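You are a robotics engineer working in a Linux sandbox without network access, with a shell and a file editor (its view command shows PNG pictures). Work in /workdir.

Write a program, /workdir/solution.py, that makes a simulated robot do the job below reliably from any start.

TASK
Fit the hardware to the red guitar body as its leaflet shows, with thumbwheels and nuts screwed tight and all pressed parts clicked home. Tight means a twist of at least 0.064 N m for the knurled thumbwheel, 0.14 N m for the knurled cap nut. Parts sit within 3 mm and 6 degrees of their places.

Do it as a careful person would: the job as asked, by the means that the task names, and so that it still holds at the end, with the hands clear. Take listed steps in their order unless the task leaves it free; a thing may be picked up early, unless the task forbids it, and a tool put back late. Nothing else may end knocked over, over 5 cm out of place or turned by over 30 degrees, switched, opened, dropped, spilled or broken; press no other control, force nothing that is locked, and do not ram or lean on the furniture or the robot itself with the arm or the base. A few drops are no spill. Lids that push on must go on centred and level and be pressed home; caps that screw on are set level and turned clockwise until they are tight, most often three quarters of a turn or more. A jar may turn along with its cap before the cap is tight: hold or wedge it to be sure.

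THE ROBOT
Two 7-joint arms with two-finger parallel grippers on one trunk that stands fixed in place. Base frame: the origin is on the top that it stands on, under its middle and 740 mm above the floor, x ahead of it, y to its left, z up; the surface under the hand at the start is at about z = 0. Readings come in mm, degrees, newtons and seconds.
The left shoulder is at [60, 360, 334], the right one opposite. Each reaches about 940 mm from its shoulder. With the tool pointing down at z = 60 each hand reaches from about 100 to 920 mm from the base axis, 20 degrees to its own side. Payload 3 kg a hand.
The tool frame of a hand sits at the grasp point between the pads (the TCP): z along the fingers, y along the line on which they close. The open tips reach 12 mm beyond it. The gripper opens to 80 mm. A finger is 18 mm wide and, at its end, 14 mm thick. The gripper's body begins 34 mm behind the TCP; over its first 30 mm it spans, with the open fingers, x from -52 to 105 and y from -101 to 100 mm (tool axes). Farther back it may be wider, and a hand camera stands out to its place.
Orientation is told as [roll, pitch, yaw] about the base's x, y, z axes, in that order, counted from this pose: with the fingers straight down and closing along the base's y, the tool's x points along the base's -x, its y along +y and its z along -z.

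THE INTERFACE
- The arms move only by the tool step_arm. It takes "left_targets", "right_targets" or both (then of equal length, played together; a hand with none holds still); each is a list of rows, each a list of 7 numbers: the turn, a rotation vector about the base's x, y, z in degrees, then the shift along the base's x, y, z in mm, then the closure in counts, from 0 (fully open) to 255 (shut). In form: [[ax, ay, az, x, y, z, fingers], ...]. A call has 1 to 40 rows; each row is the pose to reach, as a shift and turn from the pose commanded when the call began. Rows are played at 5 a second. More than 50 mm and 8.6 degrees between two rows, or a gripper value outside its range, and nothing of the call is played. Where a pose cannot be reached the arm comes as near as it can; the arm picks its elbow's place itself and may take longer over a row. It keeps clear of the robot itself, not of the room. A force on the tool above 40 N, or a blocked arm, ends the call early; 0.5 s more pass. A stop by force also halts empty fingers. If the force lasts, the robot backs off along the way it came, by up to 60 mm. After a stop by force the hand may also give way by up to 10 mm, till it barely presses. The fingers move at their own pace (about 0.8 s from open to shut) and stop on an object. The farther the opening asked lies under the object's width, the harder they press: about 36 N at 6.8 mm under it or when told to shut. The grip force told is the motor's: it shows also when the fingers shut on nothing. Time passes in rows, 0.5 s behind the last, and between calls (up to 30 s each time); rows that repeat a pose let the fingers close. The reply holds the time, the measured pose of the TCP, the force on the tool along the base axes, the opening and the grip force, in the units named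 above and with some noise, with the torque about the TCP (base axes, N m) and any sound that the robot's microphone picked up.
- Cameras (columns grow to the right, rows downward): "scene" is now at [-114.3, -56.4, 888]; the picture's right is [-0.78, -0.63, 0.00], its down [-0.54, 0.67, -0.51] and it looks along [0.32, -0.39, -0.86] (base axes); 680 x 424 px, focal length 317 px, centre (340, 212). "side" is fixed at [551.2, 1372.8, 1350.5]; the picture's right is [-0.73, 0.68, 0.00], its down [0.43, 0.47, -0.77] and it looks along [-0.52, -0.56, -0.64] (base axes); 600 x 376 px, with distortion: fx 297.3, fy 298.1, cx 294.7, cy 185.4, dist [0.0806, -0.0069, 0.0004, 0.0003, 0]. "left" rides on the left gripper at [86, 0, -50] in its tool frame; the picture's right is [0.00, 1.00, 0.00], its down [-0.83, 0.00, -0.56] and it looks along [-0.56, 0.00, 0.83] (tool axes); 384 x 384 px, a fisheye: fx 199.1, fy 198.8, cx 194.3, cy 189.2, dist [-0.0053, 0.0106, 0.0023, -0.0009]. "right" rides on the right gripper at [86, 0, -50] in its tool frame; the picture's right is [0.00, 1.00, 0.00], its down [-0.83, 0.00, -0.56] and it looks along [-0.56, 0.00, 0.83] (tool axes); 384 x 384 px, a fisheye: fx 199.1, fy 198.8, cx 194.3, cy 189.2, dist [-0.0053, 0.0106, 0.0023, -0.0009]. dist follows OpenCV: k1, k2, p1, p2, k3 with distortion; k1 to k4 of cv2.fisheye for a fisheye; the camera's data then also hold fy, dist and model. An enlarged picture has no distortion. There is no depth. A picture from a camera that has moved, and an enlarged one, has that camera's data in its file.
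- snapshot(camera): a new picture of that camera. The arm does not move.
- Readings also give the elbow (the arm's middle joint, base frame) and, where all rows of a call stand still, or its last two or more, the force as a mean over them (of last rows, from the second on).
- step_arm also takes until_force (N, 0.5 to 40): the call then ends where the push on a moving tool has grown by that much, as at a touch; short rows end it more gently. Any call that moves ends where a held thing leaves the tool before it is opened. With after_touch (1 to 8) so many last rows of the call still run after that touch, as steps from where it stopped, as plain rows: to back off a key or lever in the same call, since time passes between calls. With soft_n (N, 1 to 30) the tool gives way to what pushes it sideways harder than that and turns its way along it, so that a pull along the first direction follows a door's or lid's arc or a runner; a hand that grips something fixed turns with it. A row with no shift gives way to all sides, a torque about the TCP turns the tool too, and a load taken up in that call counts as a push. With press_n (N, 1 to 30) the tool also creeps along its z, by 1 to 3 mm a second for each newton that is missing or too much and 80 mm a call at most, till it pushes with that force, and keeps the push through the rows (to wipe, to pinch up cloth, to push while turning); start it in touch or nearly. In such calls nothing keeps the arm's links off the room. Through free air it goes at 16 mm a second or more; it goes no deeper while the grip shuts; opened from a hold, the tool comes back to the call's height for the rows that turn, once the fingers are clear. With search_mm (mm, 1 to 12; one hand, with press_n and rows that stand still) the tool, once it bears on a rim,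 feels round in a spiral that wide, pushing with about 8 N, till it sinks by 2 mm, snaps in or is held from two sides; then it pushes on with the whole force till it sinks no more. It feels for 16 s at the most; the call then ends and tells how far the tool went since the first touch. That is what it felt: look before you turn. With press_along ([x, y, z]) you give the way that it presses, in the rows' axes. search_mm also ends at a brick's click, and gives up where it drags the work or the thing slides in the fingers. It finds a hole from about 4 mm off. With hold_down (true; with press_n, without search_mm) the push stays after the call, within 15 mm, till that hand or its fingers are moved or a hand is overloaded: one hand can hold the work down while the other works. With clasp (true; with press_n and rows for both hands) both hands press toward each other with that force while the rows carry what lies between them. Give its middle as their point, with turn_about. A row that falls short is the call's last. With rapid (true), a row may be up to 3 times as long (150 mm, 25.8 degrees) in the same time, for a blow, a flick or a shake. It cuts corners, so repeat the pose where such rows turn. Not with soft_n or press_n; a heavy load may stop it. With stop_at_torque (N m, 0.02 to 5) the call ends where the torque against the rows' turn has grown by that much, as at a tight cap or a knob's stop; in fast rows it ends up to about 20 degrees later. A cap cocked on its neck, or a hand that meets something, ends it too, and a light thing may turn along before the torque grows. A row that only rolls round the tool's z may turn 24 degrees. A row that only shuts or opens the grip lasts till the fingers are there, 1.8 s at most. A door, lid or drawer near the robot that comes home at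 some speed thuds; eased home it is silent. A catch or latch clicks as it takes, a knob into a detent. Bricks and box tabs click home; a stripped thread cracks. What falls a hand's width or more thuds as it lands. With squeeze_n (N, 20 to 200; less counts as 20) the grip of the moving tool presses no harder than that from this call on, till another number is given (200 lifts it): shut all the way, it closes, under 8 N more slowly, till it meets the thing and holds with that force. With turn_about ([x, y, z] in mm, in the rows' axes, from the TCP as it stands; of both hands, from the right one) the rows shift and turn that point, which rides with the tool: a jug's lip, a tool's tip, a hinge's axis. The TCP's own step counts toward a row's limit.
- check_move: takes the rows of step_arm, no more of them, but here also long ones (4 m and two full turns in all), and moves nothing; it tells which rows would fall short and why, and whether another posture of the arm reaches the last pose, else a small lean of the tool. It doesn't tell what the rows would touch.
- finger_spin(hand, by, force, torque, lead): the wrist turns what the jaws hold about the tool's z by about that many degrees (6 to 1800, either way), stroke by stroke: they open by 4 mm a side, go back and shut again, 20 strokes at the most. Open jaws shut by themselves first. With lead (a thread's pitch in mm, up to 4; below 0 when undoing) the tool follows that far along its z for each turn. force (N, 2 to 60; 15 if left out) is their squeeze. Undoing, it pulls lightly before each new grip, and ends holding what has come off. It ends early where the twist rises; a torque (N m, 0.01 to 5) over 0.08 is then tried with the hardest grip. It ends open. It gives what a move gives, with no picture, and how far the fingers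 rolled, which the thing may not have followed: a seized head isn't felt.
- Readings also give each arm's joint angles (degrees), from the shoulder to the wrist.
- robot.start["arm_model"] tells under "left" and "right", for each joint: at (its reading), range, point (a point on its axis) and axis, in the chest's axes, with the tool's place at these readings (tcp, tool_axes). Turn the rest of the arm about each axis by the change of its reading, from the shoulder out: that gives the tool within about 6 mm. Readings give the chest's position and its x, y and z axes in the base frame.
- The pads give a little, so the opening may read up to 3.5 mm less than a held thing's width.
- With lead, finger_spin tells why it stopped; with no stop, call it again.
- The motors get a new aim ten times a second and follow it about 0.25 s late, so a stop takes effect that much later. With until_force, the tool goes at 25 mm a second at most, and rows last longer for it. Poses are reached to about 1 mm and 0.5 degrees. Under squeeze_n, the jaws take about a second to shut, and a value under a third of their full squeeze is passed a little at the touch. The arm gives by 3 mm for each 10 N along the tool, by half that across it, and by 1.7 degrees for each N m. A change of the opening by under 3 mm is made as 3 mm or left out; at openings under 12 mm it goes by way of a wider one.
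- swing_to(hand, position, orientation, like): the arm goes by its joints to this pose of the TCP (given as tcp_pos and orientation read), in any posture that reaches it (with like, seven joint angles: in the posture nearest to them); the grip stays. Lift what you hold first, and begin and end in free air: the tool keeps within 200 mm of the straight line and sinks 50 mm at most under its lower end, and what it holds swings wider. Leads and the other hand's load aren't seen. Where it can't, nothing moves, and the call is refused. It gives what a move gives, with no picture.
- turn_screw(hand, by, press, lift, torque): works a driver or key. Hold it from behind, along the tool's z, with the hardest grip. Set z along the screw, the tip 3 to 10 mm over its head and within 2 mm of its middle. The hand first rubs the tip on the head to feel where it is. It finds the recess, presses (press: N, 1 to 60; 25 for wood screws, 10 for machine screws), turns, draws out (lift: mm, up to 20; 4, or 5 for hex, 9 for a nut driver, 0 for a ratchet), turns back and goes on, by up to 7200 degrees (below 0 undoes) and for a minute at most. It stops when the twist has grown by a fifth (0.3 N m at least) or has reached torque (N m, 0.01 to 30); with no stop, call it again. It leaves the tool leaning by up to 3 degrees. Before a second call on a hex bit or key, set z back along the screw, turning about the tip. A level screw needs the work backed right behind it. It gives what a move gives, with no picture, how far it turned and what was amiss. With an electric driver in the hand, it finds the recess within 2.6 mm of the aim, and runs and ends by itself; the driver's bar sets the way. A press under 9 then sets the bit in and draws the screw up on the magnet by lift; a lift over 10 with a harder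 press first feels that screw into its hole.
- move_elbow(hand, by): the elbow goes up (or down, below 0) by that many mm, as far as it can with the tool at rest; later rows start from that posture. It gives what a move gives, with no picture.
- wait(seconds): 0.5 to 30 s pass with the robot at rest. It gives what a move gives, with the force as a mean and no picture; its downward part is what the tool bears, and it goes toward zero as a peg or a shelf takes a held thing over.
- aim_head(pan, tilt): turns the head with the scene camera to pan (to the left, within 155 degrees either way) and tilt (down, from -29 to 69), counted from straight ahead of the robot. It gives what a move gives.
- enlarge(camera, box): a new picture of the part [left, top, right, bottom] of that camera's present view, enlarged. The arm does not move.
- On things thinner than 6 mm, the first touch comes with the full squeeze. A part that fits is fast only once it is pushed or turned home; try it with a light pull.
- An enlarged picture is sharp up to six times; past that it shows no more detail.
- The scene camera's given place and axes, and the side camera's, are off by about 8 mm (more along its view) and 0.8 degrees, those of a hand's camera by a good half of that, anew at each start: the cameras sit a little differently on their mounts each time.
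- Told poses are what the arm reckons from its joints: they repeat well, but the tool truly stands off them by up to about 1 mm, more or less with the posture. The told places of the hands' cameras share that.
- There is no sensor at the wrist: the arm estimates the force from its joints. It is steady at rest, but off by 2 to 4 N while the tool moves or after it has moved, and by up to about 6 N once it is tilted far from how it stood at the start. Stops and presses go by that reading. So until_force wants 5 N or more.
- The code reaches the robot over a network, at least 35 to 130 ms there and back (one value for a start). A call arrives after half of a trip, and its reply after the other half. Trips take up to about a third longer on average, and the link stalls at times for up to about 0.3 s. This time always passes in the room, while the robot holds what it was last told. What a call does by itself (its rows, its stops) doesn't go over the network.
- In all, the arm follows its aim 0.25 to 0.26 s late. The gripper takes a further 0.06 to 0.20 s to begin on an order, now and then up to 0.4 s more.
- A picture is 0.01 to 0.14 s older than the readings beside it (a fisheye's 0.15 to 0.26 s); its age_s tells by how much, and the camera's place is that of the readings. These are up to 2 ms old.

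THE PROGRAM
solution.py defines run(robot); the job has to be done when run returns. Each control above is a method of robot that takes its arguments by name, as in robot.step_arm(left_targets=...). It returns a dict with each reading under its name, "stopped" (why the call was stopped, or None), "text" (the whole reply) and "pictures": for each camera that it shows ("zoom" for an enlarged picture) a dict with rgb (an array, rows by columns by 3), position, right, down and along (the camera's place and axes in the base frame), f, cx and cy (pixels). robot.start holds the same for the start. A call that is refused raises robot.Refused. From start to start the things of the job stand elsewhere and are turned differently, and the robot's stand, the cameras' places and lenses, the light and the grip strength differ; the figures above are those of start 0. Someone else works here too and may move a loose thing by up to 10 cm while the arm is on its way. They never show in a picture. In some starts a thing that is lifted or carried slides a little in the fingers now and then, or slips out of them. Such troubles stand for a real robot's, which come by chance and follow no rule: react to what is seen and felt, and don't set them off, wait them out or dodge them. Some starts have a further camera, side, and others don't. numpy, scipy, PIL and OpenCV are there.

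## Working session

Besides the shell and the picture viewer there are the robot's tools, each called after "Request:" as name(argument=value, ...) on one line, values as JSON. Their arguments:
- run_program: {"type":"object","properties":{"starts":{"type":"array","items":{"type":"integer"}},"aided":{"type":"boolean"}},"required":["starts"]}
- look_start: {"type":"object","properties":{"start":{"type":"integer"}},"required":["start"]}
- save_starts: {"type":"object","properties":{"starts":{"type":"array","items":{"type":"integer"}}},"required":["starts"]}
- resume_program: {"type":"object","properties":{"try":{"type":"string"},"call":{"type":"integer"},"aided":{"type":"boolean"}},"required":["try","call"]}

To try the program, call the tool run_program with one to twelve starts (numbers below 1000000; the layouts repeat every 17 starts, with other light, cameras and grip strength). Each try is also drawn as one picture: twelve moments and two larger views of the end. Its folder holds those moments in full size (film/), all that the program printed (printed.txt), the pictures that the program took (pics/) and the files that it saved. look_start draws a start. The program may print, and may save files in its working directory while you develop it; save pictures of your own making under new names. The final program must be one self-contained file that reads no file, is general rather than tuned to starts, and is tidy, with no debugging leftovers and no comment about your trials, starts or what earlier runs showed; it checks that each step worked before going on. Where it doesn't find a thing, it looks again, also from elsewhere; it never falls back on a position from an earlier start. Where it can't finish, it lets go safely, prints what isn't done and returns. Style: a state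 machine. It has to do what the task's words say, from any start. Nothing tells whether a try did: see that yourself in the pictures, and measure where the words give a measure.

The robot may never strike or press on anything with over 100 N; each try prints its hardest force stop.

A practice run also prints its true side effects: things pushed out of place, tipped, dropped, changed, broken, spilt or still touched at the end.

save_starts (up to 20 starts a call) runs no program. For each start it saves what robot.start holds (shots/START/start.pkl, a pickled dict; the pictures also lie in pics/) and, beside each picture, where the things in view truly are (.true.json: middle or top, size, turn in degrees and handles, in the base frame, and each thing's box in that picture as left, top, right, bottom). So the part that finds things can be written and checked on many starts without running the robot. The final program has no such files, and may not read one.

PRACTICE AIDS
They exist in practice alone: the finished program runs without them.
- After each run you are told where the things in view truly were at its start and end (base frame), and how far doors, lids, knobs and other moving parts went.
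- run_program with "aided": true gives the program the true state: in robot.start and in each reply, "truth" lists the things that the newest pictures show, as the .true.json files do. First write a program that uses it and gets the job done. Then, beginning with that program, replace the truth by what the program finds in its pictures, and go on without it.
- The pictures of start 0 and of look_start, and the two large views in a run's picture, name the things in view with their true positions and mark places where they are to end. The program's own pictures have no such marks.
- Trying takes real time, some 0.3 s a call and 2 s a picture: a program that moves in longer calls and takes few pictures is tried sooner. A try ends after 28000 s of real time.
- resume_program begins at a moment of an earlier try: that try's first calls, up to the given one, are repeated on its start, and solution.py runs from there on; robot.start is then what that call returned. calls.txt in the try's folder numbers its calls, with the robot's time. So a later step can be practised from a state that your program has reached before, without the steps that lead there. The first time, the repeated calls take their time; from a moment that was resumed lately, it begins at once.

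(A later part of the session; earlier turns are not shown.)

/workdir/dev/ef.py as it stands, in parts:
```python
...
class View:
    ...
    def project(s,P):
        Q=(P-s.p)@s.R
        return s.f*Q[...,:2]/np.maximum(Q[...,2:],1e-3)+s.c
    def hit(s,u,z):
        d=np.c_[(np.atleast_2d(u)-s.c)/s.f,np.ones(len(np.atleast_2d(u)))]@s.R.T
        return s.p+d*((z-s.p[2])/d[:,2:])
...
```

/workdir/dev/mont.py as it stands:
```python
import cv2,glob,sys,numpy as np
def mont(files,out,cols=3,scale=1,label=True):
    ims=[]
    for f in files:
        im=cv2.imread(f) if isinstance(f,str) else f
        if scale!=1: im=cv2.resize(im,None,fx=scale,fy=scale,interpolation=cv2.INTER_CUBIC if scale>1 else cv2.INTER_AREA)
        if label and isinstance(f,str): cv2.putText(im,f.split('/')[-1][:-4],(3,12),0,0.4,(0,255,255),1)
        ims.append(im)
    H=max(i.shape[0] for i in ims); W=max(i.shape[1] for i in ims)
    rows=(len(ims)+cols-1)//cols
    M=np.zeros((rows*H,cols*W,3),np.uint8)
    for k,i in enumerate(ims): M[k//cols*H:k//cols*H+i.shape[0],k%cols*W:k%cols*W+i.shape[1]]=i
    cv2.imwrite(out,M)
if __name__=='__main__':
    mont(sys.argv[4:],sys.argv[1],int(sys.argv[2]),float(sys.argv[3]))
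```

```bash
cd /workdir; for f in dev/x.py dev/kin.py dev/sph.py dev/ef.py dev/gfit.py; do echo "=== $f"; cat $f; done
```

```text
=== dev/x.py
import numpy as np, cv2, time
from scipy.spatial.transform import Rotation as Rot
R0=np.diag([-1.,1,-1])
def rpy(r,p,y): return Rot.from_euler('xyz',[r,p,y],degrees=True).as_matrix()@R0
class X:
    def __init__(s,robot):
        s.r=robot; s.st=robot.start; s.grip={'left':0,'right':0}
    def upd(s,r):
        if 'right_tcp_pos' in r: s.st=r
        return r
    def pose(s,h): return np.array(s.st[h+'_tcp_pos'],float), rpy(*s.st[h+'_orientation'])
    def rows(s,h,way,step=40,ang=8):
        p0,Ra=s.pose(h); p,R=p0,Ra; out=[]
        for q,Q in way:
            q=np.array(q,float); Q=R if Q is None else Q
            rv=Rot.from_matrix(Q@R.T).as_rotvec()
            n=int(max(1,np.ceil(np.linalg.norm(q-p)/step),np.ceil(np.degrees(np.linalg.norm(rv))/ang)))
            for i in range(1,n+1):
                Ri=Rot.from_rotvec(rv*i/n).as_matrix()@R
                out.append([*np.degrees(Rot.from_matrix(Ri@Ra.T).as_rotvec()).tolist(),*(p+(q-p)*i/n-p0).tolist(),s.grip[h]])
            p,R=q,Q
        return out
    def go(s,h,p,R=None,step=40,**k):
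        while True:
            rows=s.rows(h,[(p,R)],step)
            r=s.upd(s.r.step_arm(**{h+'_targets':rows[:40]},**k))
            if r['stopped']: print('STOPPED',r['stopped']); break
            if len(rows)<=40: break
        return r
    def zoom(s,h,P,half):
        pic=s.campose(h); u=project(pic,np.array([P],float))[0]
        return s.r.enlarge(camera=h,box=[int(np.clip(v,0,384)) for v in (u[0]-half,u[1]-half,u[0]+half,u[1]+half)])
    def campose(s,h):
        p,R=s.pose(h); c=dict(s.r.start['pictures'][h])
        c['position']=p+R@[86,0,-50]; c['right']=R@[0,1,0]; c['down']=R@[-.827,0,-.562]; c['along']=R@[-.562,0,.827]
        return c
def project(c,P):
    Q=(P-c['position'])@np.array([c['right'],c['down'],c['along']]).T
    if c.get('model')=='fisheye':
        r=np.hypot(Q[:,0],Q[:,1])+1e-9; t=np.arctan2(r,Q[:,2]); k=c['dist']
        d=t*(1+k[0]*t**2+k[1]*t**4+k[2]*t**6+k[3]*t**8)
        return np.c_[c['f']*d*Q[:,0]/r+c['cx'],c['fy']*d*Q[:,1]/r+c['cy']]
    return np.c_[c['f']*Q[:,0]/Q[:,2]+c['cx'],c.get('fy',c['f'])*Q[:,1]/Q[:,2]+c['cy']]
=== dev/kin.py
import numpy as np
from scipy.spatial.transform import Rotation as Rot
def skew(a): return np.array([[0,-a[2],a[1]],[a[2],0,-a[0]],[-a[1],a[0],0]])
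class Kin:
    def __init__(s,start,h):
        m=start['arm_model'][h]; C=np.array(start['chest axes']).T; o=np.array(start['chest position'])
        s.q0=np.array(m['at']); s.lim=np.array(m['range']); s.pt=np.array(m['point'])@C.T+o; s.ax=np.array(m['axis'])@C.T
        s.ax/=np.linalg.norm(s.ax,axis=1)[:,None]
        s.tcp=C@m['tcp']+o; U,_,V=np.linalg.svd(C@np.array(m['tool_axes']).T); s.R=U@V
        s.K=np.array([skew(a) for a in s.ax]); s.K2=s.K@s.K
    def frames(s,q):
        a=np.radians(np.atleast_2d(q)-s.q0); n=len(a)
        r=np.eye(3)+np.sin(a)[...,None,None]*s.K+(1-np.cos(a))[...,None,None]*s.K2
        R=np.tile(np.eye(3),(n,1,1)); t=np.zeros((n,3)); Rs=[];ts=[]
        for j in range(7):
            t=t+np.einsum('nij,nj->ni',R,s.pt[j]-r[:,j]@s.pt[j]); R=R@r[:,j]; Rs.append(R); ts.append(t)
        return np.stack(Rs,1),np.stack(ts,1)
    def fk(s,q):
        R,t=s.frames(q); return R[:,6]@s.tcp+t[:,6],R[:,6]@s.R
    def ik(s,q,p,Rg,it=40,margin=3):
        q=np.atleast_2d(q).astype(float).copy()
        for _ in range(it):
            R,t=s.frames(q); P=R[:,6]@s.tcp+t[:,6]; ax=np.einsum('njab,jb->nja',R,s.ax); pt=np.einsum('njab,jb->nja',R,s.pt)+t
            e=np.c_[(p-P)/200,Rot.from_matrix(Rg@np.swapaxes(R[:,6]@s.R,1,2)).as_rotvec()]
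            J=np.concatenate([np.cross(ax,P[:,None]-pt)/200,ax],2)
            d=np.einsum('nja,na->nj',J,np.linalg.solve(np.swapaxes(J,1,2)@J+1e-3*np.eye(6),e[...,None])[...,0])
            d*=np.minimum(1,.4/np.abs(d).max(1,keepdims=True).clip(1e-9))
            q=np.clip(q+np.degrees(d),s.lim[:,0]+margin,s.lim[:,1]-margin)
        return q,np.linalg.norm(e,axis=1)*200
=== dev/sph.py
import sys,pickle; sys.path.insert(0,'/workdir/dev')
from kin import *; from x import *; from mont import mont
LINKS=[(0,0,0,50,85),(0,-70,0,50,85),(0,0,0,120,70),
(1,0,0,170,60),(1,0,-20,230,60),(1,0,-55,290,60),(1,0,-72,334,62),
(2,0,72,334,62),(2,0,0,334,60),(2,0,50,385,60),(2,0,20,440,60),(2,0,0,500,60),
(3,0,0,560,60),(3,40,25,605,60),(3,82,55,650,62),
(4,82,-55,650,62),(4,82,0,650,60),(4,40,-25,695,60),(4,0,0,740,60),
(5,0,0,800,58),(5,0,30,850,50),(5,0,75,900,35),(5,0,85,955,38),(5,0,80,1034,55),(5,0,35,1034,52),
(6,0,-5,1034,52),(6,-44,0,1020,52),(6,-88,0,995,50),(6,-88,0,1045,50),(7,-88,0,1110,46)]
SG=1
def spheres(k,q):
    R0_,t0=k.frames(np.zeros(7)); R,t=k.frames(q); out=[]
    for j,x,y,z,r in LINKS:
        p=np.array([x+k.pt[0,0],SG*y+k.pt[0,1],z])
        if j: p=R[0,j-1]@(R0_[0,j-1].T@(p-t0[0,j-1]))+t[0,j-1]
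        out.append([*p,r])
    return np.array(out)
def draw(c,st,k0):
    im=c['rgb'][...,::-1].copy(); im=cv2.resize(im,None,fx=1,fy=1)
    for h in ('left','right'):
        k=Kin(k0,h); S=spheres(k,st[h+'_joint angles']); u=project(c,S[:,:3]); d=(S[:,:3]-c['position'])@c['along']
        for a,b,r in zip(u,d,S[:,3]):
            if b>50: cv2.circle(im,tuple(np.round(a).astype(int)),int(round(c['f']*r/b)),(255,0,255) if h=='left' else (255,255,0),1)
        p,R=k.fk(st[h+'_joint angles'])
        for lo,hi in (((-32,-102,-100),(32,102,-34)),((70,-17,-68),(105,17,-34))):
            B=np.array([[ (lo,hi)[i][0],(lo,hi)[j][1],(lo,hi)[l][2]] for i in(0,1) for j in(0,1) for l in(0,1)])@R[0].T+p[0]
            u=np.round(project(c,B)).astype(int)
            for i in range(8):
                for b in (1,2,4):
                    if not i&b: cv2.line(im,tuple(u[i]),tuple(u[i|b]),(0,255,0),1)
    return im
if __name__=='__main__':
    ims=[]
    for s in (2,1,5,11): st=pickle.load(open(f'shots/{s}/start.pkl','rb')); ims.append(draw(st['pictures']['scene'],st,st))
    st=pickle.load(open(f'shots/2/start.pkl','rb'))
    D=[d for d in pickle.load(open('runs/009_start2/D.pkl','rb')) if d['tag']=='hand']
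    for d in (D[0],D[2]): ims.append(draw(d['pic'],d['st'],st))
    mont(ims,'pics/a.png',2)
=== dev/ef.py
import numpy as np, cv2
from scipy.spatial.transform import Rotation as Rot
from scipy.optimize import least_squares
class View:
    def __init__(s,pic,mount=np.zeros(6)):
        s.pic=pic; s.rgb=pic['rgb']; s.f=pic['f']; s.c=np.array([pic['cx'],pic['cy']])
        A=np.array([pic['right'],pic['down'],pic['along']]).T
        U,_,V=np.linalg.svd(A); s.R0=U@V; s.p0=np.array(pic['position'],float); s.set(mount)
    def set(s,m):
        s.R=s.R0@Rot.from_rotvec(np.radians(m[3:])).as_matrix(); s.p=s.p0+s.R0@m[:3]
    def project(s,P):
        Q=(P-s.p)@s.R
        return s.f*Q[...,:2]/np.maximum(Q[...,2:],1e-3)+s.c
    def hit(s,u,z):
        d=np.c_[(np.atleast_2d(u)-s.c)/s.f,np.ones(len(np.atleast_2d(u)))]@s.R.T
        return s.p+d*((z-s.p[2])/d[:,2:])
def sample(img,u):
    sh=u.shape[:-1]; m=u.reshape(sh[0],-1,2).astype(np.float32)
    return cv2.remap(img,m[...,0],m[...,1],cv2.INTER_LINEAR,borderMode=cv2.BORDER_REPLICATE).reshape(*sh,-1)
def edges(img,u,n,reach,signed):
    k=np.arange(-reach-1,reach+1.01,0.5); t=np.c_[-n[:,1],n[:,0]]
    pr=sum(sample(img,u[:,None]+k[None,:,None]*n[:,None]+a*t[:,None]) for a in (-1.5,0,1.5))/3
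    g=pr[:,4:]-pr[:,:-4]; k=k[2:-2]
    g=g[...,0] if signed else np.linalg.norm(g,axis=2)
    i=np.argmax(g*np.exp(-.5*(k/reach)**2*0.7),1); r=np.arange(len(u)); ok=(i>0)&(i<len(k)-1); i=np.clip(i,1,len(k)-2)
    a,b,c=g[r,i-1],g[r,i],g[r,i+1]; d=np.clip(.5*(a-c)/np.minimum(a-2*b+c,-1e-6),-1,1)
    return k[i]+.5*d, np.where(ok,b,0)
def rect(cx,cy,w,h,n=10):
    t=np.linspace(-.42,.42,n); o=np.ones(n)*.5; z=0*o
    P=np.r_[np.c_[o*w,t*h],np.c_[-o*w,t*h],np.c_[t*w,o*h],np.c_[t*w,-o*h]]+[cx,cy]
    N=np.r_[np.c_[z+1,z],np.c_[z-1,z],np.c_[z,z+1],np.c_[z,z-1]]
    return P,N
def circ(cx,cy,r,n=24):
    a=np.arange(n)*2*np.pi/n; N=np.c_[np.cos(a),np.sin(a)]
    return N*r+[cx,cy],N
def measure(v,img,P,N,reach,signed):
    T=np.c_[-N[:,1],N[:,0],0*N[:,0]]; u=v.project(P); t=v.project(P+.1*T)-u; t/=np.linalg.norm(t,axis=1)[:,None]+1e-12
    n=np.c_[t[:,1],-t[:,0]]; n*=np.sign(((v.project(P+.1*np.c_[N,0*N[:,0]])-u)*n).sum(1))[:,None]
    ok=((u>reach+2)&(u<np.array(img.shape[1::-1])-reach-3)).all(1)
    u=np.clip(u,-10,1000)
    d,g=edges(img,u,n,reach,signed)
    return u+d[:,None]*n,n,g*ok
=== dev/gfit.py
import sys,pickle; sys.path.insert(0,'/workdir/dev')
from ef import *
from mont import mont
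D=[d for d in pickle.load(open('runs/009_start2/D.pkl','rb')) if d['tag']=='g']
V=[View(d['pic']) for d in D]
I=[cv2.GaussianBlur((v.rgb.astype(np.float32)@np.float32([1,-2,1])),(0,0),1.0) for v in V]
def model(g):
    S=[rect(*g[0:4]),rect(*g[4:8]),rect(*g[8:12]),rect(*g[12:16],n=20),circ(*g[16:19]),circ(*g[19:22])]
    P=np.vstack([s[0] for s in S]); N=np.vstack([s[1] for s in S])
    c,s=np.cos(np.radians(g[22])),np.sin(np.radians(g[22])); R=np.array([[c,-s],[s,c]]); o=np.array([376,-147])
    return np.c_[(P-o)@R.T+o,np.full(len(P),45.)],N@R.T
x=np.r_[np.zeros(6),376,-58,71,39,376,-147,71,39,298,-68,28,50,285,-214,27,142,465,2,8,335,-291,7,0]
for mm in (10,8,5,3,2,1,0,0):
    P,N=model(x[6:]); M=[]
    for v,img in zip(V,I):
        v.set(x[:6]); sc=v.f/np.linalg.norm(P.mean(0)-v.p)
        M.append(measure(v,img,P,N,max(3,round(mm*sc)),True))
    def res(x,split=False):
        P,N=model(x[6:]); out=[]
        for v,(q,n,g) in zip(V,M):
            v.set(x[:6]); ok=g>6
            out.append((((v.project(P)-q)*n).sum(1))[ok])
        return out if split else np.r_[np.concatenate(out),x[:3]/5]
    x=least_squares(res,x,loss='cauchy',f_scale=max(.7,mm/2)).x
    print(mm,np.median(abs(res(x))),x[:6].round(2))
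print(x[6:22].reshape(4,4).round(2),x[22:].round(2))
print([round(np.median(abs(r)),2) if len(r) else None for r in res(x,True)])
P,N=model(x[6:])
for v,(q,n,g) in zip(V,M):
    ok=g>6
    r=least_squares(lambda d:(((v.project(P+[d[0],d[1],0])-q)*n).sum(1))[ok],[0,0],loss='cauchy'); print(ok.sum(),r.x.round(2),np.median(abs(r.fun)).round(2))
np.save('dev/g.npy',x)
```

View /workdir/start0/pics/000_scene.png

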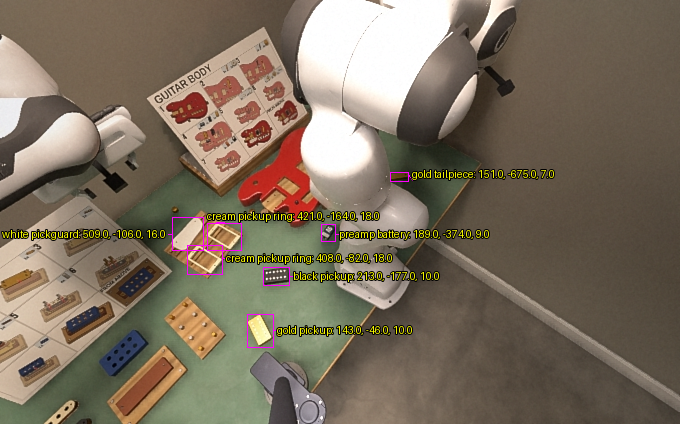

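```bash
cd /workdir; cat dev/mont.py dev/ortho0.py dev/grid.py; ls pics runs/007_start2/pics runs/009_start2 runs/003_start0/pics; cat solution.py; python3 -c "
import pickle
s=pickle.load(open('shots/0/start.pkl','rb'))
print(s.keys()); print(s['text'][:1500]); print({k:(v if k!='rgb' else v.shape) for k,v in s['pictures']['right'].items()})
print(s['arm_model'])"; cat shots/0/pics/000_scene.true.json | head -c 3000
```

```text
import cv2,glob,sys,numpy as np
def mont(files,out,cols=3,scale=1,label=True):
    ims=[]
    for f in files:
        im=cv2.imread(f) if isinstance(f,str) else f
        if scale!=1: im=cv2.resize(im,None,fx=scale,fy=scale,interpolation=cv2.INTER_CUBIC if scale>1 else cv2.INTER_AREA)
        if label and isinstance(f,str): cv2.putText(im,f.split('/')[-1][:-4],(3,12),0,0.4,(0,255,255),1)
        ims.append(im)
    H=max(i.shape[0] for i in ims); W=max(i.shape[1] for i in ims)
    rows=(len(ims)+cols-1)//cols
    M=np.zeros((rows*H,cols*W,3),np.uint8)
    for k,i in enumerate(ims): M[k//cols*H:k//cols*H+i.shape[0],k%cols*W:k%cols*W+i.shape[1]]=i
    cv2.imwrite(out,M)
if __name__=='__main__':
    mont(sys.argv[4:],sys.argv[1],int(sys.argv[2]),float(sys.argv[3]))
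import sys,pickle; sys.path.insert(0,'dev')
from x import *; from mont import mont
def ortho(c,x0,x1,y0,y1,res,z=0):
    xs=np.arange(x1,x0,-res); ys=np.arange(y1,y0,-res)
    Xg,Yg=np.meshgrid(xs,ys,indexing='ij')
    P=np.c_[Xg.ravel(),Yg.ravel(),np.full(Xg.size,z)]
    u=project(c,P).astype(np.float32).reshape(*Xg.shape,2)
    return cv2.remap(c['rgb'],u[...,0],u[...,1],cv2.INTER_LINEAR)
if __name__=='__main__':
  ims=[]
  for s in [0,2,3,8,12,16]:
    st=pickle.load(open(f'shots/{s}/start.pkl','rb'))
    for h in ('left','right'):
        o=ortho(st['pictures'][h],-200,900,-1150,700,2.5)[...,::-1].copy()
        for x in range(0,900,200): cv2.line(o,(0,int((900-x)/2.5)),(10,int((900-x)/2.5)),(0,255,255)); 
        for y in range(-1000,700,200): cv2.line(o,(int((700-y)/2.5),0),(int((700-y)/2.5),10),(0,255,255)); cv2.putText(o,str(y),(int((700-y)/2.5)-12,22),0,.35,(0,255,255))
        ims.append(o)
  mont(ims[:6],'pics/a.png',2); mont(ims[6:],'pics/b.png',2)
import sys; sys.path.insert(0,'/workdir/dev')
from ortho0 import *
def gridded(c,x0,x1,y0,y1,res,z,step=20,gamma=0.7):
    o=ortho(c,x0,x1,y0,y1,res,z)[...,::-1]
    o=(255*(o/255.)**gamma).astype(np.uint8).copy()
    for x in np.arange(np.ceil(x0/step)*step,x1,step):
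        r=int(round((x1-x)/res)); cv2.line(o,(0,r),(6,r),(0,255,255)); cv2.putText(o,'%g'%x,(8,r+4),0,.35,(0,255,255))
        for y in np.arange(np.ceil(y0/step)*step,y1,step):
            o[min(r,o.shape[0]-1),min(o.shape[1]-1,int(round((y1-y)/res)))]=(255,255,0)
    for y in np.arange(np.ceil(y0/step)*step,y1,step*2):
        k=int(round((y1-y)/res)); cv2.line(o,(k,0),(k,6),(0,255,255)); cv2.putText(o,'%g'%y,(k-12,18),0,.35,(0,255,255))
    return o
pics:
a.png
b.png
c.png
l1.png
l2.png
l3.png
m0.png
m1.png
m2.png

runs/003_start0/pics:
000_left.json
000_left.png
000_right.json
000_right.png
000_scene.json
000_scene.png
000_side.json
000_side.png
001_zoom.json
001_zoom.png
002_zoom.json
002_zoom.png
003_zoom.json
003_zoom.png
004_zoom.json
004_zoom.png
005_zoom.json
005_zoom.png

runs/007_start2/pics:
000_left.json
000_left.png
000_right.json
000_right.png
000_scene.json
000_scene.png
000_side.json
000_side.png
005_zoom.json
005_zoom.png
007_zoom.json
007_zoom.png
010_zoom.json
010_zoom.png
012_zoom.json
012_zoom.png
014_zoom.json
014_zoom.png
016_zoom.json
016_zoom.png
019_zoom.json
019_zoom.png
021_zoom.json
021_zoom.png
024_zoom.json
024_zoom.png
026_zoom.json
026_zoom.png
028_zoom.json
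028_zoom.png
030_zoom.json
030_zoom.png
033_zoom.json
033_zoom.png
035_zoom.json
035_zoom.png
037_zoom.json
037_zoom.png
039_zoom.json
039_zoom.png
042_zoom.json
042_zoom.png
044_zoom.json
044_zoom.png
046_zoom.json
046_zoom.png
048_zoom.json
048_zoom.png
053_zoom.json
053_zoom.png
055_zoom.json
055_zoom.png
058_zoom.json
058_zoom.png
060_zoom.json
060_zoom.png
063_zoom.json
063_zoom.png
065_zoom.json
065_zoom.png
067_zoom.json
067_zoom.png
069_zoom.json
069_zoom.png
071_zoom.json
071_zoom.png
074_zoom.json
074_zoom.png
075_scene.json
075_scene.png
076_left.json
076_left.png

runs/009_start2:
D.pkl
calls.txt
film
film.png
pics
printed.txt
solution.py
import sys,os,time,pickle
sys.path.insert(0,'/workdir/dev')
from x import *
def run(robot):
    x=X(robot)
    def show(t,r): print(t,r['clock'],r['right_tcp_pos'],r['right_ft_force'],r.get('right_mean force'),r['right_finger_gap'],(r['stopped'] or '')[:60])
    x.go('left',[435,400,354])
    x.upd(robot.swing_to(hand='right',position=[300,-20,200],orientation=[0,0,0],like=[45,0,0,140,0,40,45]))
    for F in (5,6,8):
      for step in (1,3):
        x.go('right',[300,-20,200]); show('air %g %g'%(F,step),x.go('right',[300,-20,165],step=step,until_force=F))
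    x.grip['right']=255
    x.go('right',[260,140,200])
    for F,step in ((6,1),(8,1),(8,3),(12,2)):
        x.go('right',[260,140,30]); show('table %g %g'%(F,step),x.go('right',[260,140,0],step=step,until_force=F))
        show('  rest',x.upd(robot.wait(seconds=.5)))
    x.go('right',[260,140,20])
    for F in (5,10,20):
        show('press',x.upd(robot.step_arm(right_targets=[[0,0,0,0,0,0,255]]*10,press_n=F)))
    x.go('right',[260,140,120]); x.go('right',[450,-110,120]); x.go('right',[450,-110,65])
    for F in (5,10,20):
        r=x.upd(robot.step_arm(right_targets=[[0,0,0,0,0,0,255]]*10,press_n=F)); show('press',r)
    print(r['text'])
    x.go('right',[450,-110,120])
dict_keys(['stopped', 'text', 'clock', 'left_tcp_pos', 'left_orientation', 'left_ft_force', 'left_wrist_torque', 'left_finger_gap', 'left_grip_force', 'left_joint angles', 'left_elbow', 'right_tcp_pos', 'right_orientation', 'right_ft_force', 'right_wrist_torque', 'right_finger_gap', 'right_grip_force', 'right_joint angles', 'right_elbow', 'chest position', 'chest axes', 'head pan, tilt', 'pictures', 'arm_model'])
clock: 0.0
left_tcp_pos: [480.6, -64.4, 362.5]
left_orientation: [0.1, 0.1, 0.0]
left_ft_force: [0.0, 0.0, 0.0]
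left_wrist_torque: [0.0, 0.0, 0.0]
left_finger_gap: 80.0
left_grip_force: 0.1
left_joint angles: [5.0, 10.1, 43.1, 104.3, -7.4, 68.5, 50.3]
left_elbow: [168.9, 294.0, 635.1]
right_tcp_pos: [69.1, -779.3, 321.7]
right_orientation: [0.2, -0.1, 0.0]
right_ft_force: [0.0, 0.0, 0.0]
right_wrist_torque: [0.0, 0.0, 0.0]
right_finger_gap: 80.0
right_grip_force: 0.1
right_joint angles: [-85.6, -21.4, -3.0, 142.8, -1.2, 58.9, -87.8]
right_elbow: [52.9, -322.0, 658.1]
chest position: [-0.0, -0.1, 334.1]
chest axes: [[1.0, 0.0004, 0.0], [-0.0004, 1.0, 0.0], [0.0, 0.0, 1.0]]
head pan, tilt: [-51.0, 59.6]
{'position': array([ -17.1, -779.8,  372.5]), 'right': array([3.0e-04, 1.0e+00, 2.6e-03]), 'down': array([ 0.8257, -0.0018,  0.564 ]), 'along': array([ 0.5641,  0.0019, -0.8257]), 'f': 199.1, 'cx': 194.3, 'cy': 189.2, 'fy': 198.8, 'dist': array([-0.0053,  0.0106,  0.0023, -0.0009]), 'model': 'fisheye', 'age_s': 0.186, 'rgb': (384, 384, 3)}
{'left': {'at': [4.96, 10.05, 43.08, 104.34, -7.36, 68.52, 50.28], 'range': [[-164.0, 164.0], [-99.0, 99.0], [-164.0, 164.0], [6.0, 174.0], [-164.0, 164.0], [-33.0, 179.0], [-209.0, 119.0]], 'point': [[60.0, 360.0, 0.0], [60.0, 360.0, 0.0], [114.9, 355.2, 311.2], [169.2, 294.0, 300.7], [424.6, 2.7, 235.7], [424.6, 2.7, 235.7], [480.7, -64.9, 128.6]], 'axis': [[0.0, 0.0, -1.0], [0.0864, 0.9963, 0.0], [-0.1739, 0.0151, -0.9847], [0.7331, 0.6696, -0.1192], [-0.5939, 0.7157, 0.3674], [0.7695, 0.6386, -0.0001], [0.0009, -0.001, 1.0]], 'slides': [False, False, False, False, False, False, False], 'tcp': [480.6, -64.8, 28.6], 'tool_axes': [[-1.0, 0.0006, 0.0009], [0.0006, 1.0, 0.001], [-0.0009, 0.001, -1.0]]}, 'right': {'at': [-85.63, -21.44, -3.03, 142.76, -1.2, 58.85, -87.79], 'range': [[-164.0, 164.0], [-99.0, 99.0], [-164.0, 164.0], [6.0, 174.0], [-164.0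, 164.0], [-33.0, 179.0], [-209.0, 119.0]], 'point': [[60.0, -360.0, 0.0], [60.0, -360.0, 0.0], [51.2, -244.9, 294.2], [52.7, -321.6, 324.3], [65.2, -692.3, 195.0], [65.2, -692.3, 195.0], [68.7, -779.9, 87.7]], 'axis': [[0.0, 0.0, 1.0], [0.9971, 0.0762, 0.0], [-0.0279, 0.3644, 0.9308], [0.9994, 0.027, 0.0193], [0.0332, -0.8534, -0.5201], [0.9993, 0.038, 0.0014], [0.0013, 0.0035, -1.0]], 'slides': [False, False, False, False, False, False, False], 'tcp': [68.8, -779.5, -12.3], 'tool_axes': [[-1.0, 0.0005, -0.0012], [0.0005, 1.0, 0.0035], [0.0013, 0.0035, -1.0]]}}
{"time_s": 0.0, "things": [{"name": "gold pickup", "centre": [143.0, -46.0, 10.0], "size": [38.0, 70.0, 20.0], "yaw": 72.0, "tilt": 0, "foot_top_z": [0.0, 21.0], "box": [247, 314, 273, 347]}, {"name": "black pickup", "centre": [213.0, -177.0, 10.0], "size": [38.0, 70.0, 20.0], "yaw": 136.0, "tilt": 0, "foot_top_z": [0.0, 21.0], "box": [263, 267, 289, 285]}, {"name": "preamp battery", "centre": [189.0, -374.0, 9.0], "size": [48.0, 26.0, 17.0], "yaw": 98.0, "tilt": 0, "foot_top_z": [0.0, 17.0], "box": [321, 224, 335, 241]}, {"name": "guitar bridge", "centre": [194.0, -528.0, 8.0], "size": [15.0, 88.0, 15.0], "yaw": 47.0, "tilt": 0, "foot_top_z": [0.0, 15.0]}, {"name": "gold tailpiece", "centre": [151.0, -675.0, 7.0], "size": [19.0, 102.0, 13.0], "yaw": 139.0, "tilt": 0, "foot_top_z": [0.0, 13.0], "box": [390, 172, 408, 181]}, {"name": "cream pickup ring", "centre": [408.0, -82.0, 18.0], "size": [48.0, 92.0, 7.0], "yaw": -81.0, "tilt": 0, "foot_top_z": [14.0, 21.0], "box": [187, 245, 222, 274]}, {"name": "cream pickup ring", "centre": [421.0, -164.0, 18.0], "size": [48.0, 92.0, 7.0], "yaw": -81.0, "tilt": 0, "foot_top_z": [14.0, 21.0], "box": [207, 223, 241, 250]}, {"name": "white pickguard", "centre": [509.0, -106.0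, 16.0], "size": [108.0, 55.0, 3.0], "yaw": -81.0, "tilt": 0, "foot_top_z": [14.0, 17.0], "box": [172, 217, 203, 250]}, {"name": "four-pot control panel", "centre": [287.0, -892.0, 15.0], "size": [170.0, 34.0, 30.0], "yaw": 169.0, "tilt": 0, "foot_top_z": [0.0, 30.0]}, {"name": "black control knob", "centre": [226.0, -633.0, 9.0], "size": [20.0, 20.0, 18.0], "yaw": -38.0, "tilt": 0, "foot_top_z": [0.0, 18.0]}, {"name": "black control knob", "centre": [291.0, -691.0, 9.0], "size": [20.0, 20.0, 18.0], "yaw": 130.0, "tilt": 0, "foot_top_z": [0.0, 18.0]}, {"name": "black control knob", "centre": [517.0, -830.0, 9.0], "size": [20.0, 20.0, 18.0], "yaw": -83.0, "tilt": 0, "foot_top_z": [0.0, 18.0]}, {"name": "toggle switch", "centre": [410.0, -766.0, 19.0], "size": [32.0, 32.0, 37.0], "yaw": -3.0, "tilt": 0, "foot_top_z": [0.0, 37.0]}, {"name": "orange switch cap", "centre": [466.0, -819.0, 31.0], "size": [11.0, 11.0, 18.0], "yaw": -91.0, "tilt": 0, "foot_top_z": [22.0, 40.0]}, {"name": "gold output jack", "centre": [233.0, -723.0, 13.0], "size": [30.0, 30.0, 26.0], "yaw": 173.0, "tilt": 0, "foot_top_z": [0.0, 26.0]}, {"name": "knurled thumbwheel", "centre": [295.0, -751.0, 4.0], "size": [21.0, 21.0, 7.0], "yaw": 135.0, "tilt": 0, "foot_top_z": [0.0, 7.0]}]}
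```

```bash
cd /workdir; python3 dev/mont.py pics/a.png 6 0.7 runs/007_start2/pics/0[0-7][0-9]_zoom.png; python3 - <<'E'
import pickle,sys
sys.path.insert(0,'dev')
from mont import mont
D=pickle.load(open('runs/009_start2/D.pkl','rb'))
print([(d['tag'],d['pic']['rgb'].shape) for d in D])
ims=[d['pic']['rgb'][...,::-1].copy() for d in D if d['tag'] in('g','posts','leaf','p')]
mont(ims,'pics/b.png',6,0.7)
E
```

```text
[('g', (384, 384, 3)), ('g', (384, 384, 3)), ('g', (384, 384, 3)), ('g', (384, 384, 3)), ('g', (384, 384, 3)), ('g', (384, 384, 3)), ('g', (384, 384, 3)), ('g', (384, 384, 3)), ('g', (384, 384, 3)), ('g', (384, 384, 3)), ('g', (384, 384, 3)), ('g', (384, 384, 3)), ('g', (384, 384, 3)), ('g', (384, 384, 3)), ('g', (384, 384, 3)), ('g', (384, 384, 3)), ('g', (384, 384, 3)), ('g', (384, 384, 3)), ('posts', (384, 384, 3)), ('posts', (384, 384, 3)), ('posts', (384, 384, 3)), ('spacer', (384, 384, 3)), ('spacer', (384, 384, 3)), ('leaf', (384, 384, 3)), ('leaf', (384, 384, 3)), ('leaf', (384, 384, 3)), ('nut', (384, 384, 3)), ('hand', (424, 680, 3)), ('hand', (424, 680, 3)), ('hand', (424, 680, 3)), ('hand', (424, 680, 3)), ('hand', (424, 680, 3)), ('hand', (424, 680, 3))]
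```

View /workdir/pics/a.png

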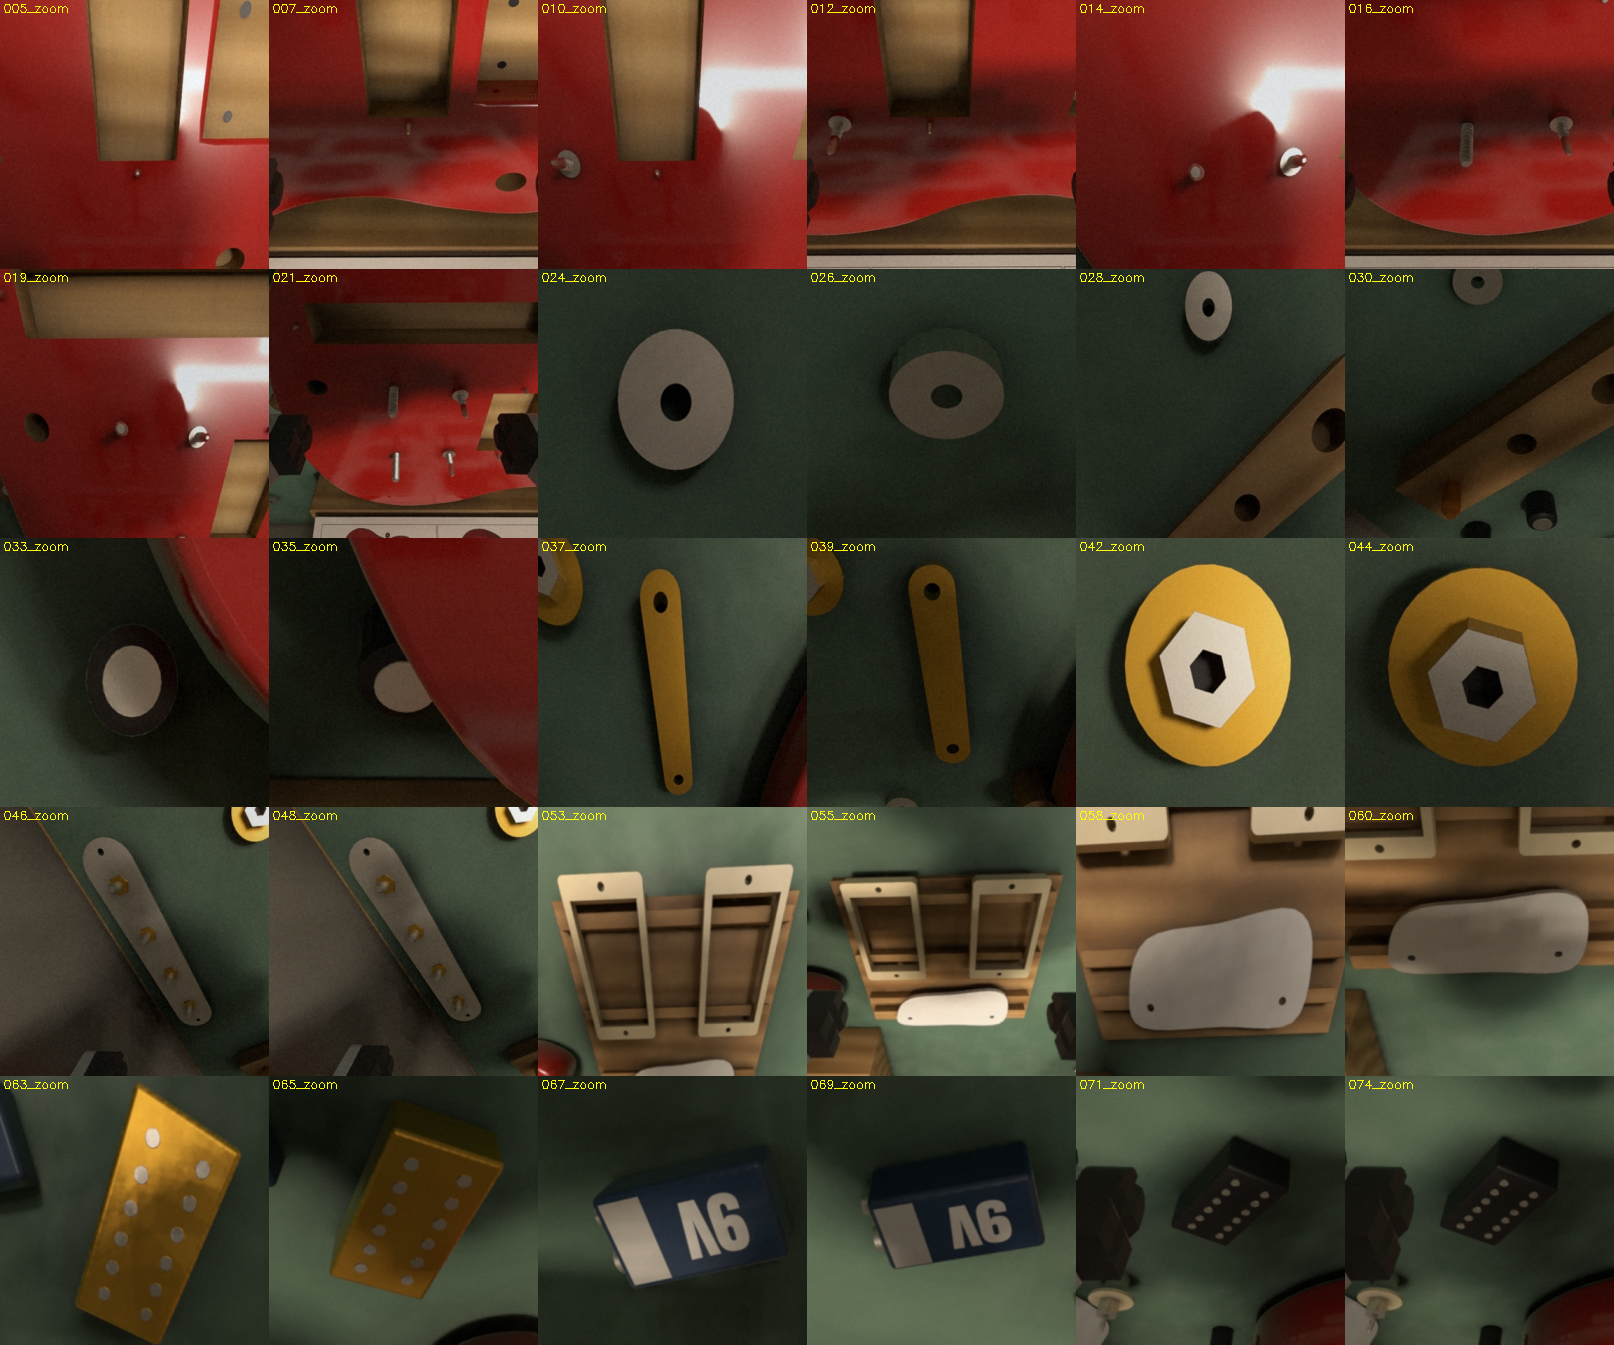

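View /workdir/pics/b.png

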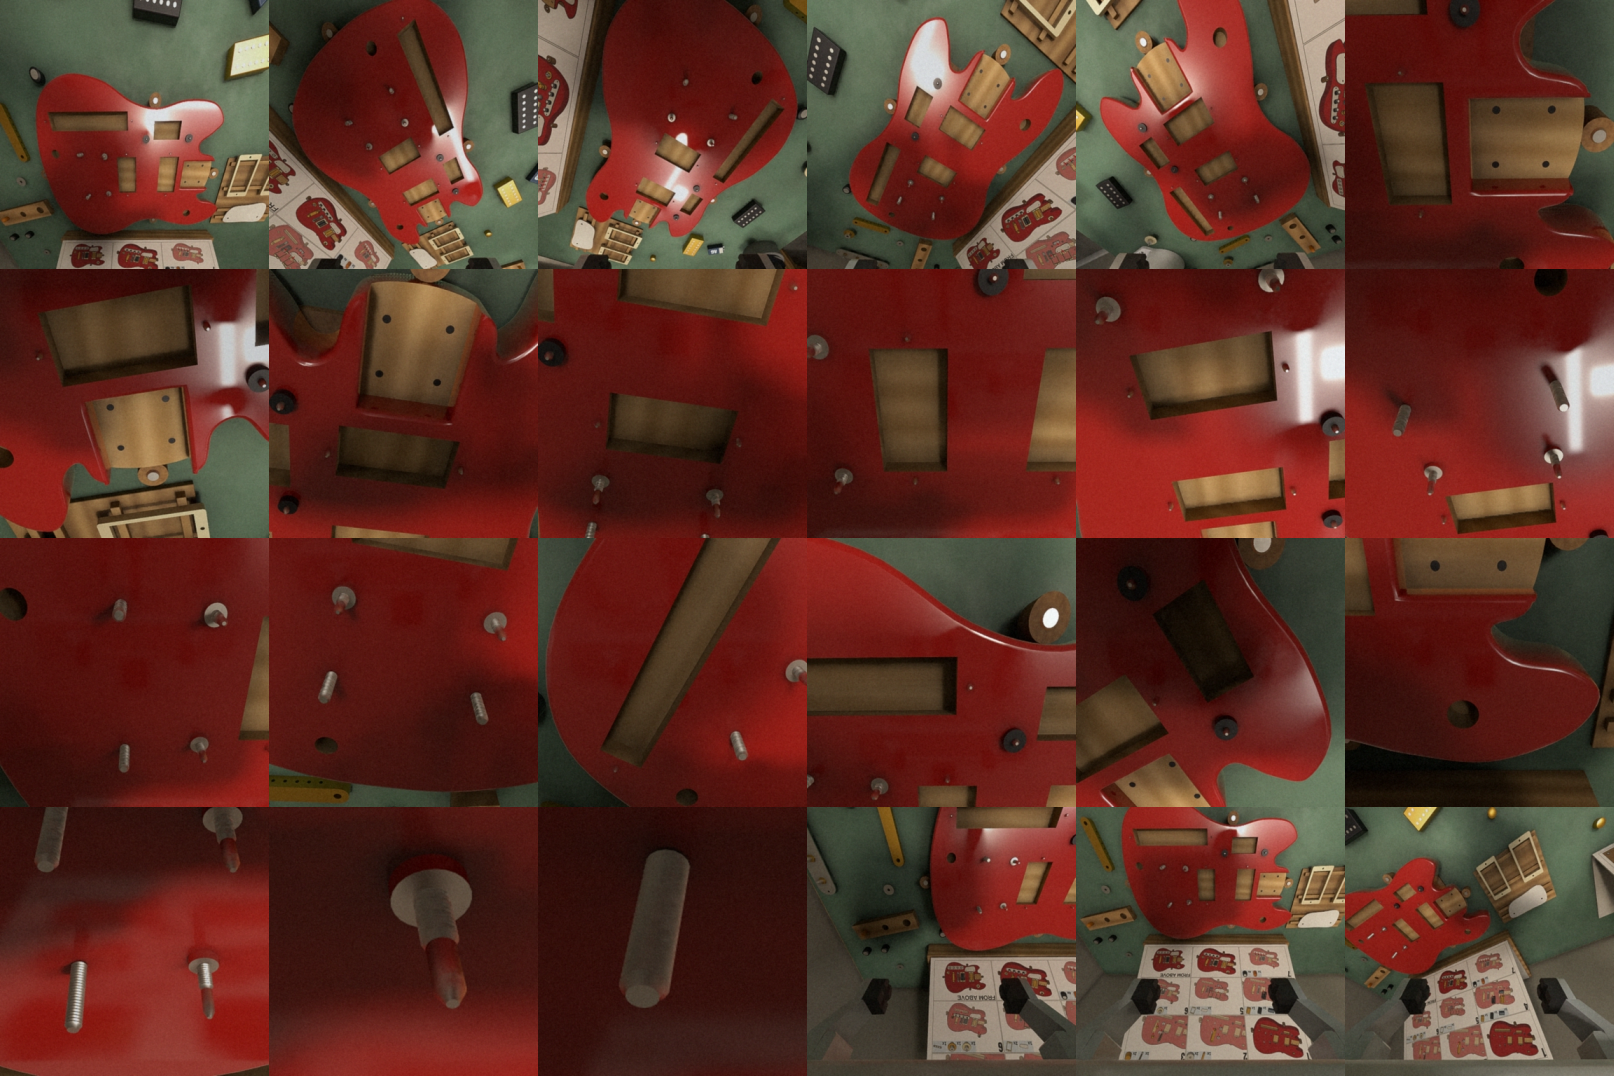

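```bash
cd /workdir; sed -e 's/np.full(len(P),45.)/np.full(len(P),50.)/' -e 's#x\[:3\]/5#x[:3]/50#' -e 's#dev/g.npy#dev/g50.npy#' dev/gfit.py > dev/gfit50.py; python3 dev/gfit50.py 2>&1 | tail -28; python3 - <<'E'
import pickle,sys
sys.path.insert(0,'dev')
from mont import mont
D=pickle.load(open('runs/009_start2/D.pkl','rb'))
ims=[d['pic']['rgb'][...,::-1].copy() for d in D if d['tag'] in('leaf',)]
mont(ims,'pics/b.png',3,1.5)
for d in D:
    if d['tag']=='leaf': print({k:v for k,v in d['pic'].items() if k!='rgb'})
E
```

```text
2 0.2100981529643648 [ 0.23  1.35 -0.23 -0.53 -0.17  0.31]
1 0.20379321014763574 [ 0.25  1.35 -0.25 -0.53 -0.17  0.31]
0 0.20030768783932545 [ 0.25  1.34 -0.25 -0.53 -0.17  0.31]
0 0.20472506624537823 [ 0.25  1.35 -0.25 -0.53 -0.17  0.31]
[[ 380.11  -58.58   71.36   39.41]
 [ 380.04 -146.68   71.39   39.37]
 [ 302.13  -68.54   27.88   49.91]
 [ 288.19 -212.47   26.88  141.62]] [ 4.6805e+02  3.1000e-01  8.6900e+00  3.3805e+02 -2.8938e+02  7.1500e+00
 -1.0000e-02]
[np.float64(0.29), np.float64(0.14), np.float64(0.21), np.float64(0.15), np.float64(0.17), np.float64(0.23), np.float64(0.3), np.float64(0.4), np.float64(0.28), np.float64(0.32), np.float64(0.22), np.float64(0.38), np.float64(0.64), np.float64(0.26), np.float64(0.13), np.float64(0.28), np.float64(0.15), np.float64(0.23)]
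233 [0.44 0.16] 0.19
225 [ 0.04 -0.02] 0.14
238 [ 0.32 -0.06] 0.14
239 [-0.09  0.18] 0.11
248 [0.03 0.25] 0.15
59 [ 0.04 -0.1 ] 0.21
55 [-0.07  0.13] 0.14
67 [0.2  0.23] 0.19
65 [-0.05 -0.24] 0.26
65 [-0.05 -0.15] 0.13
95 [0.04 0.04] 0.22
55 [-0.11  0.24] 0.33
31 [0.16 0.31] 0.25
37 [ 0.11 -0.08] 0.2
73 [ 0.01 -0.07] 0.09
78 [-0.16 -0.07] 0.17
64 [-0.11 -0.01] 0.14
31 [-0.04 -0.1 ] 0.26
{'position': array([ 313.3, -300.7,  300.2]), 'right': array([0.0012, 1.    , 0.0038]), 'down': array([ 0.8236, -0.0032,  0.5672]), 'along': array([ 0.5672,  0.0024, -0.8236]), 'f': 198.9, 'cx': 196.6, 'cy': 185.9, 'age_s': 0.232}
{'position': array([ 293.9, -129.7,  381.4]), 'right': array([-0.0016,  1.    ,  0.001 ]), 'down': array([8.281e-01, 8.000e-04, 5.606e-01]), 'along': array([ 0.5606,  0.0017, -0.8281]), 'f': 198.9, 'cx': 196.6, 'cy': 185.9, 'age_s': 0.249}
{'position': array([305.4, 142.9, 380. ]), 'right': array([0.4968, 0.8678, 0.004 ]), 'down': array([ 0.7161, -0.4127,  0.563 ]), 'along': array([ 0.4902, -0.2768, -0.8265]), 'f': 198.9, 'cx': 196.6, 'cy': 185.9, 'age_s': 0.232}
```

View /workdir/pics/b.png

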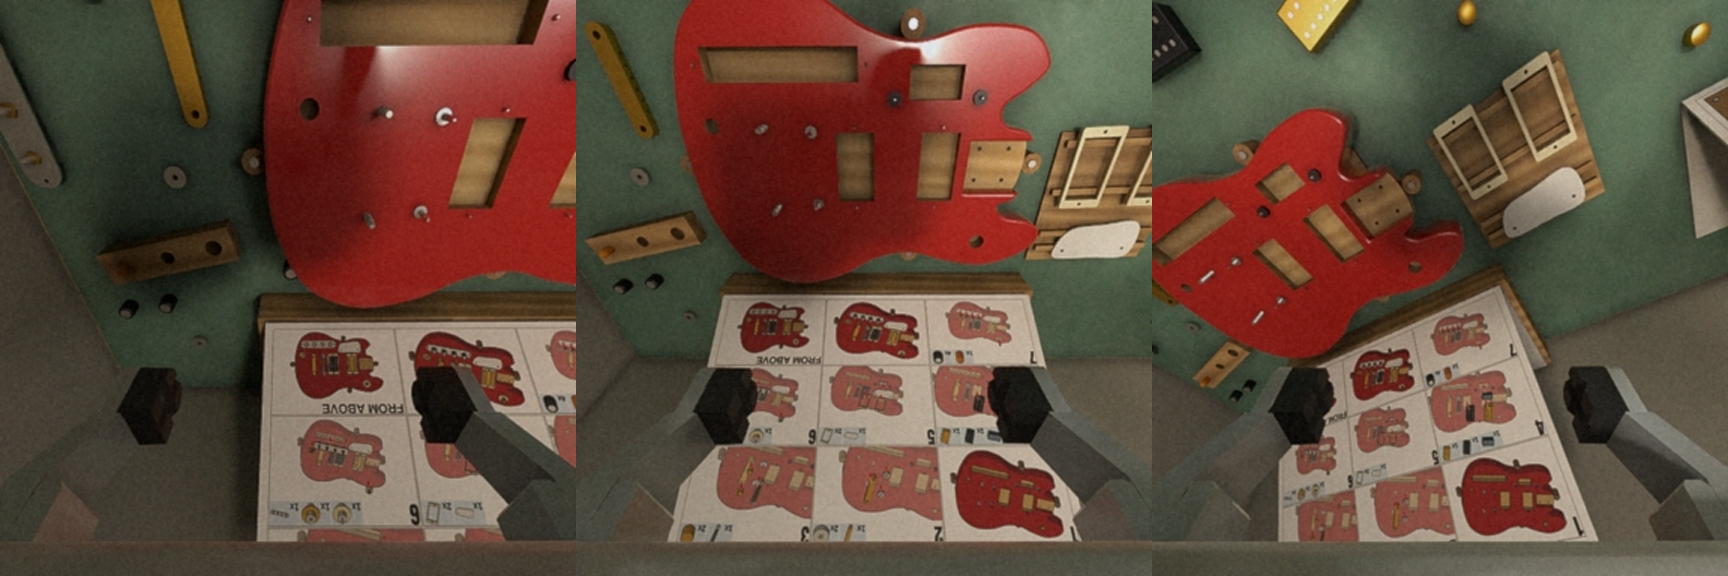

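```bash
cd /workdir; python3 - <<'E'
import pickle,sys
sys.path.insert(0,'dev')
from ef import *
D=[View(d['pic'],np.load('dev/g50.npy')[:6]) for d in pickle.load(open('runs/009_start2/D.pkl','rb')) if d['tag']=='leaf']
def tri(*obs):
    f=lambda P:np.concatenate([D[i].project(P)-(np.array([u-576*i,v])+.5)/1.5+.5 for i,u,v in obs])
    r=least_squares(f,[500,-100,20]); print((r.x-[380,-146.6,0]).round(0),r.fun.round(1))
tri((0,265,322),(1,724,295))
tri((1,1031,295),(2,1489,288))
tri((0,261,414),(1,707,366))
tri((1,1066,447),(2,1541,418))
tri((0,262,295),(1,735,273))
tri((1,1019,274),(2,1499,263))
for u,v in((1683,101),(1697,237)):
    print(D[2].hit([(u-1152)/1.5,v/1.5],0)-[380,-146.6,0])
E
python3 dev/mont.py pics/a.png 3 0.85 shots/{2,5,11,4,16,8}/pics/000_scene.png $(ls shots/{0,2,3,4,5,6,7,8,9}/pics/000_side.png 2>/dev/null | head -3)
```

```text
[ 169. -189.   52.] [-0.   0.1  0.  -0.1]
[150. 223.  77.] [ 0.  -0.7  0.3  0.7]
[ 216. -190.  135.] [-0.2  0.4  0.2 -0.6]
[237. 225. 216.] [ 0.1 -6.6  1.6  6. ]
[ 174. -197.   -7.] [ 0.2 -0.8 -0.2  1. ]
[166. 241.   6.] [ 0.  -0.1  0.   0.1]
[[ 81.07779296 502.56522563   0.        ]]
[[273.13617234 501.42536      0.        ]]
```

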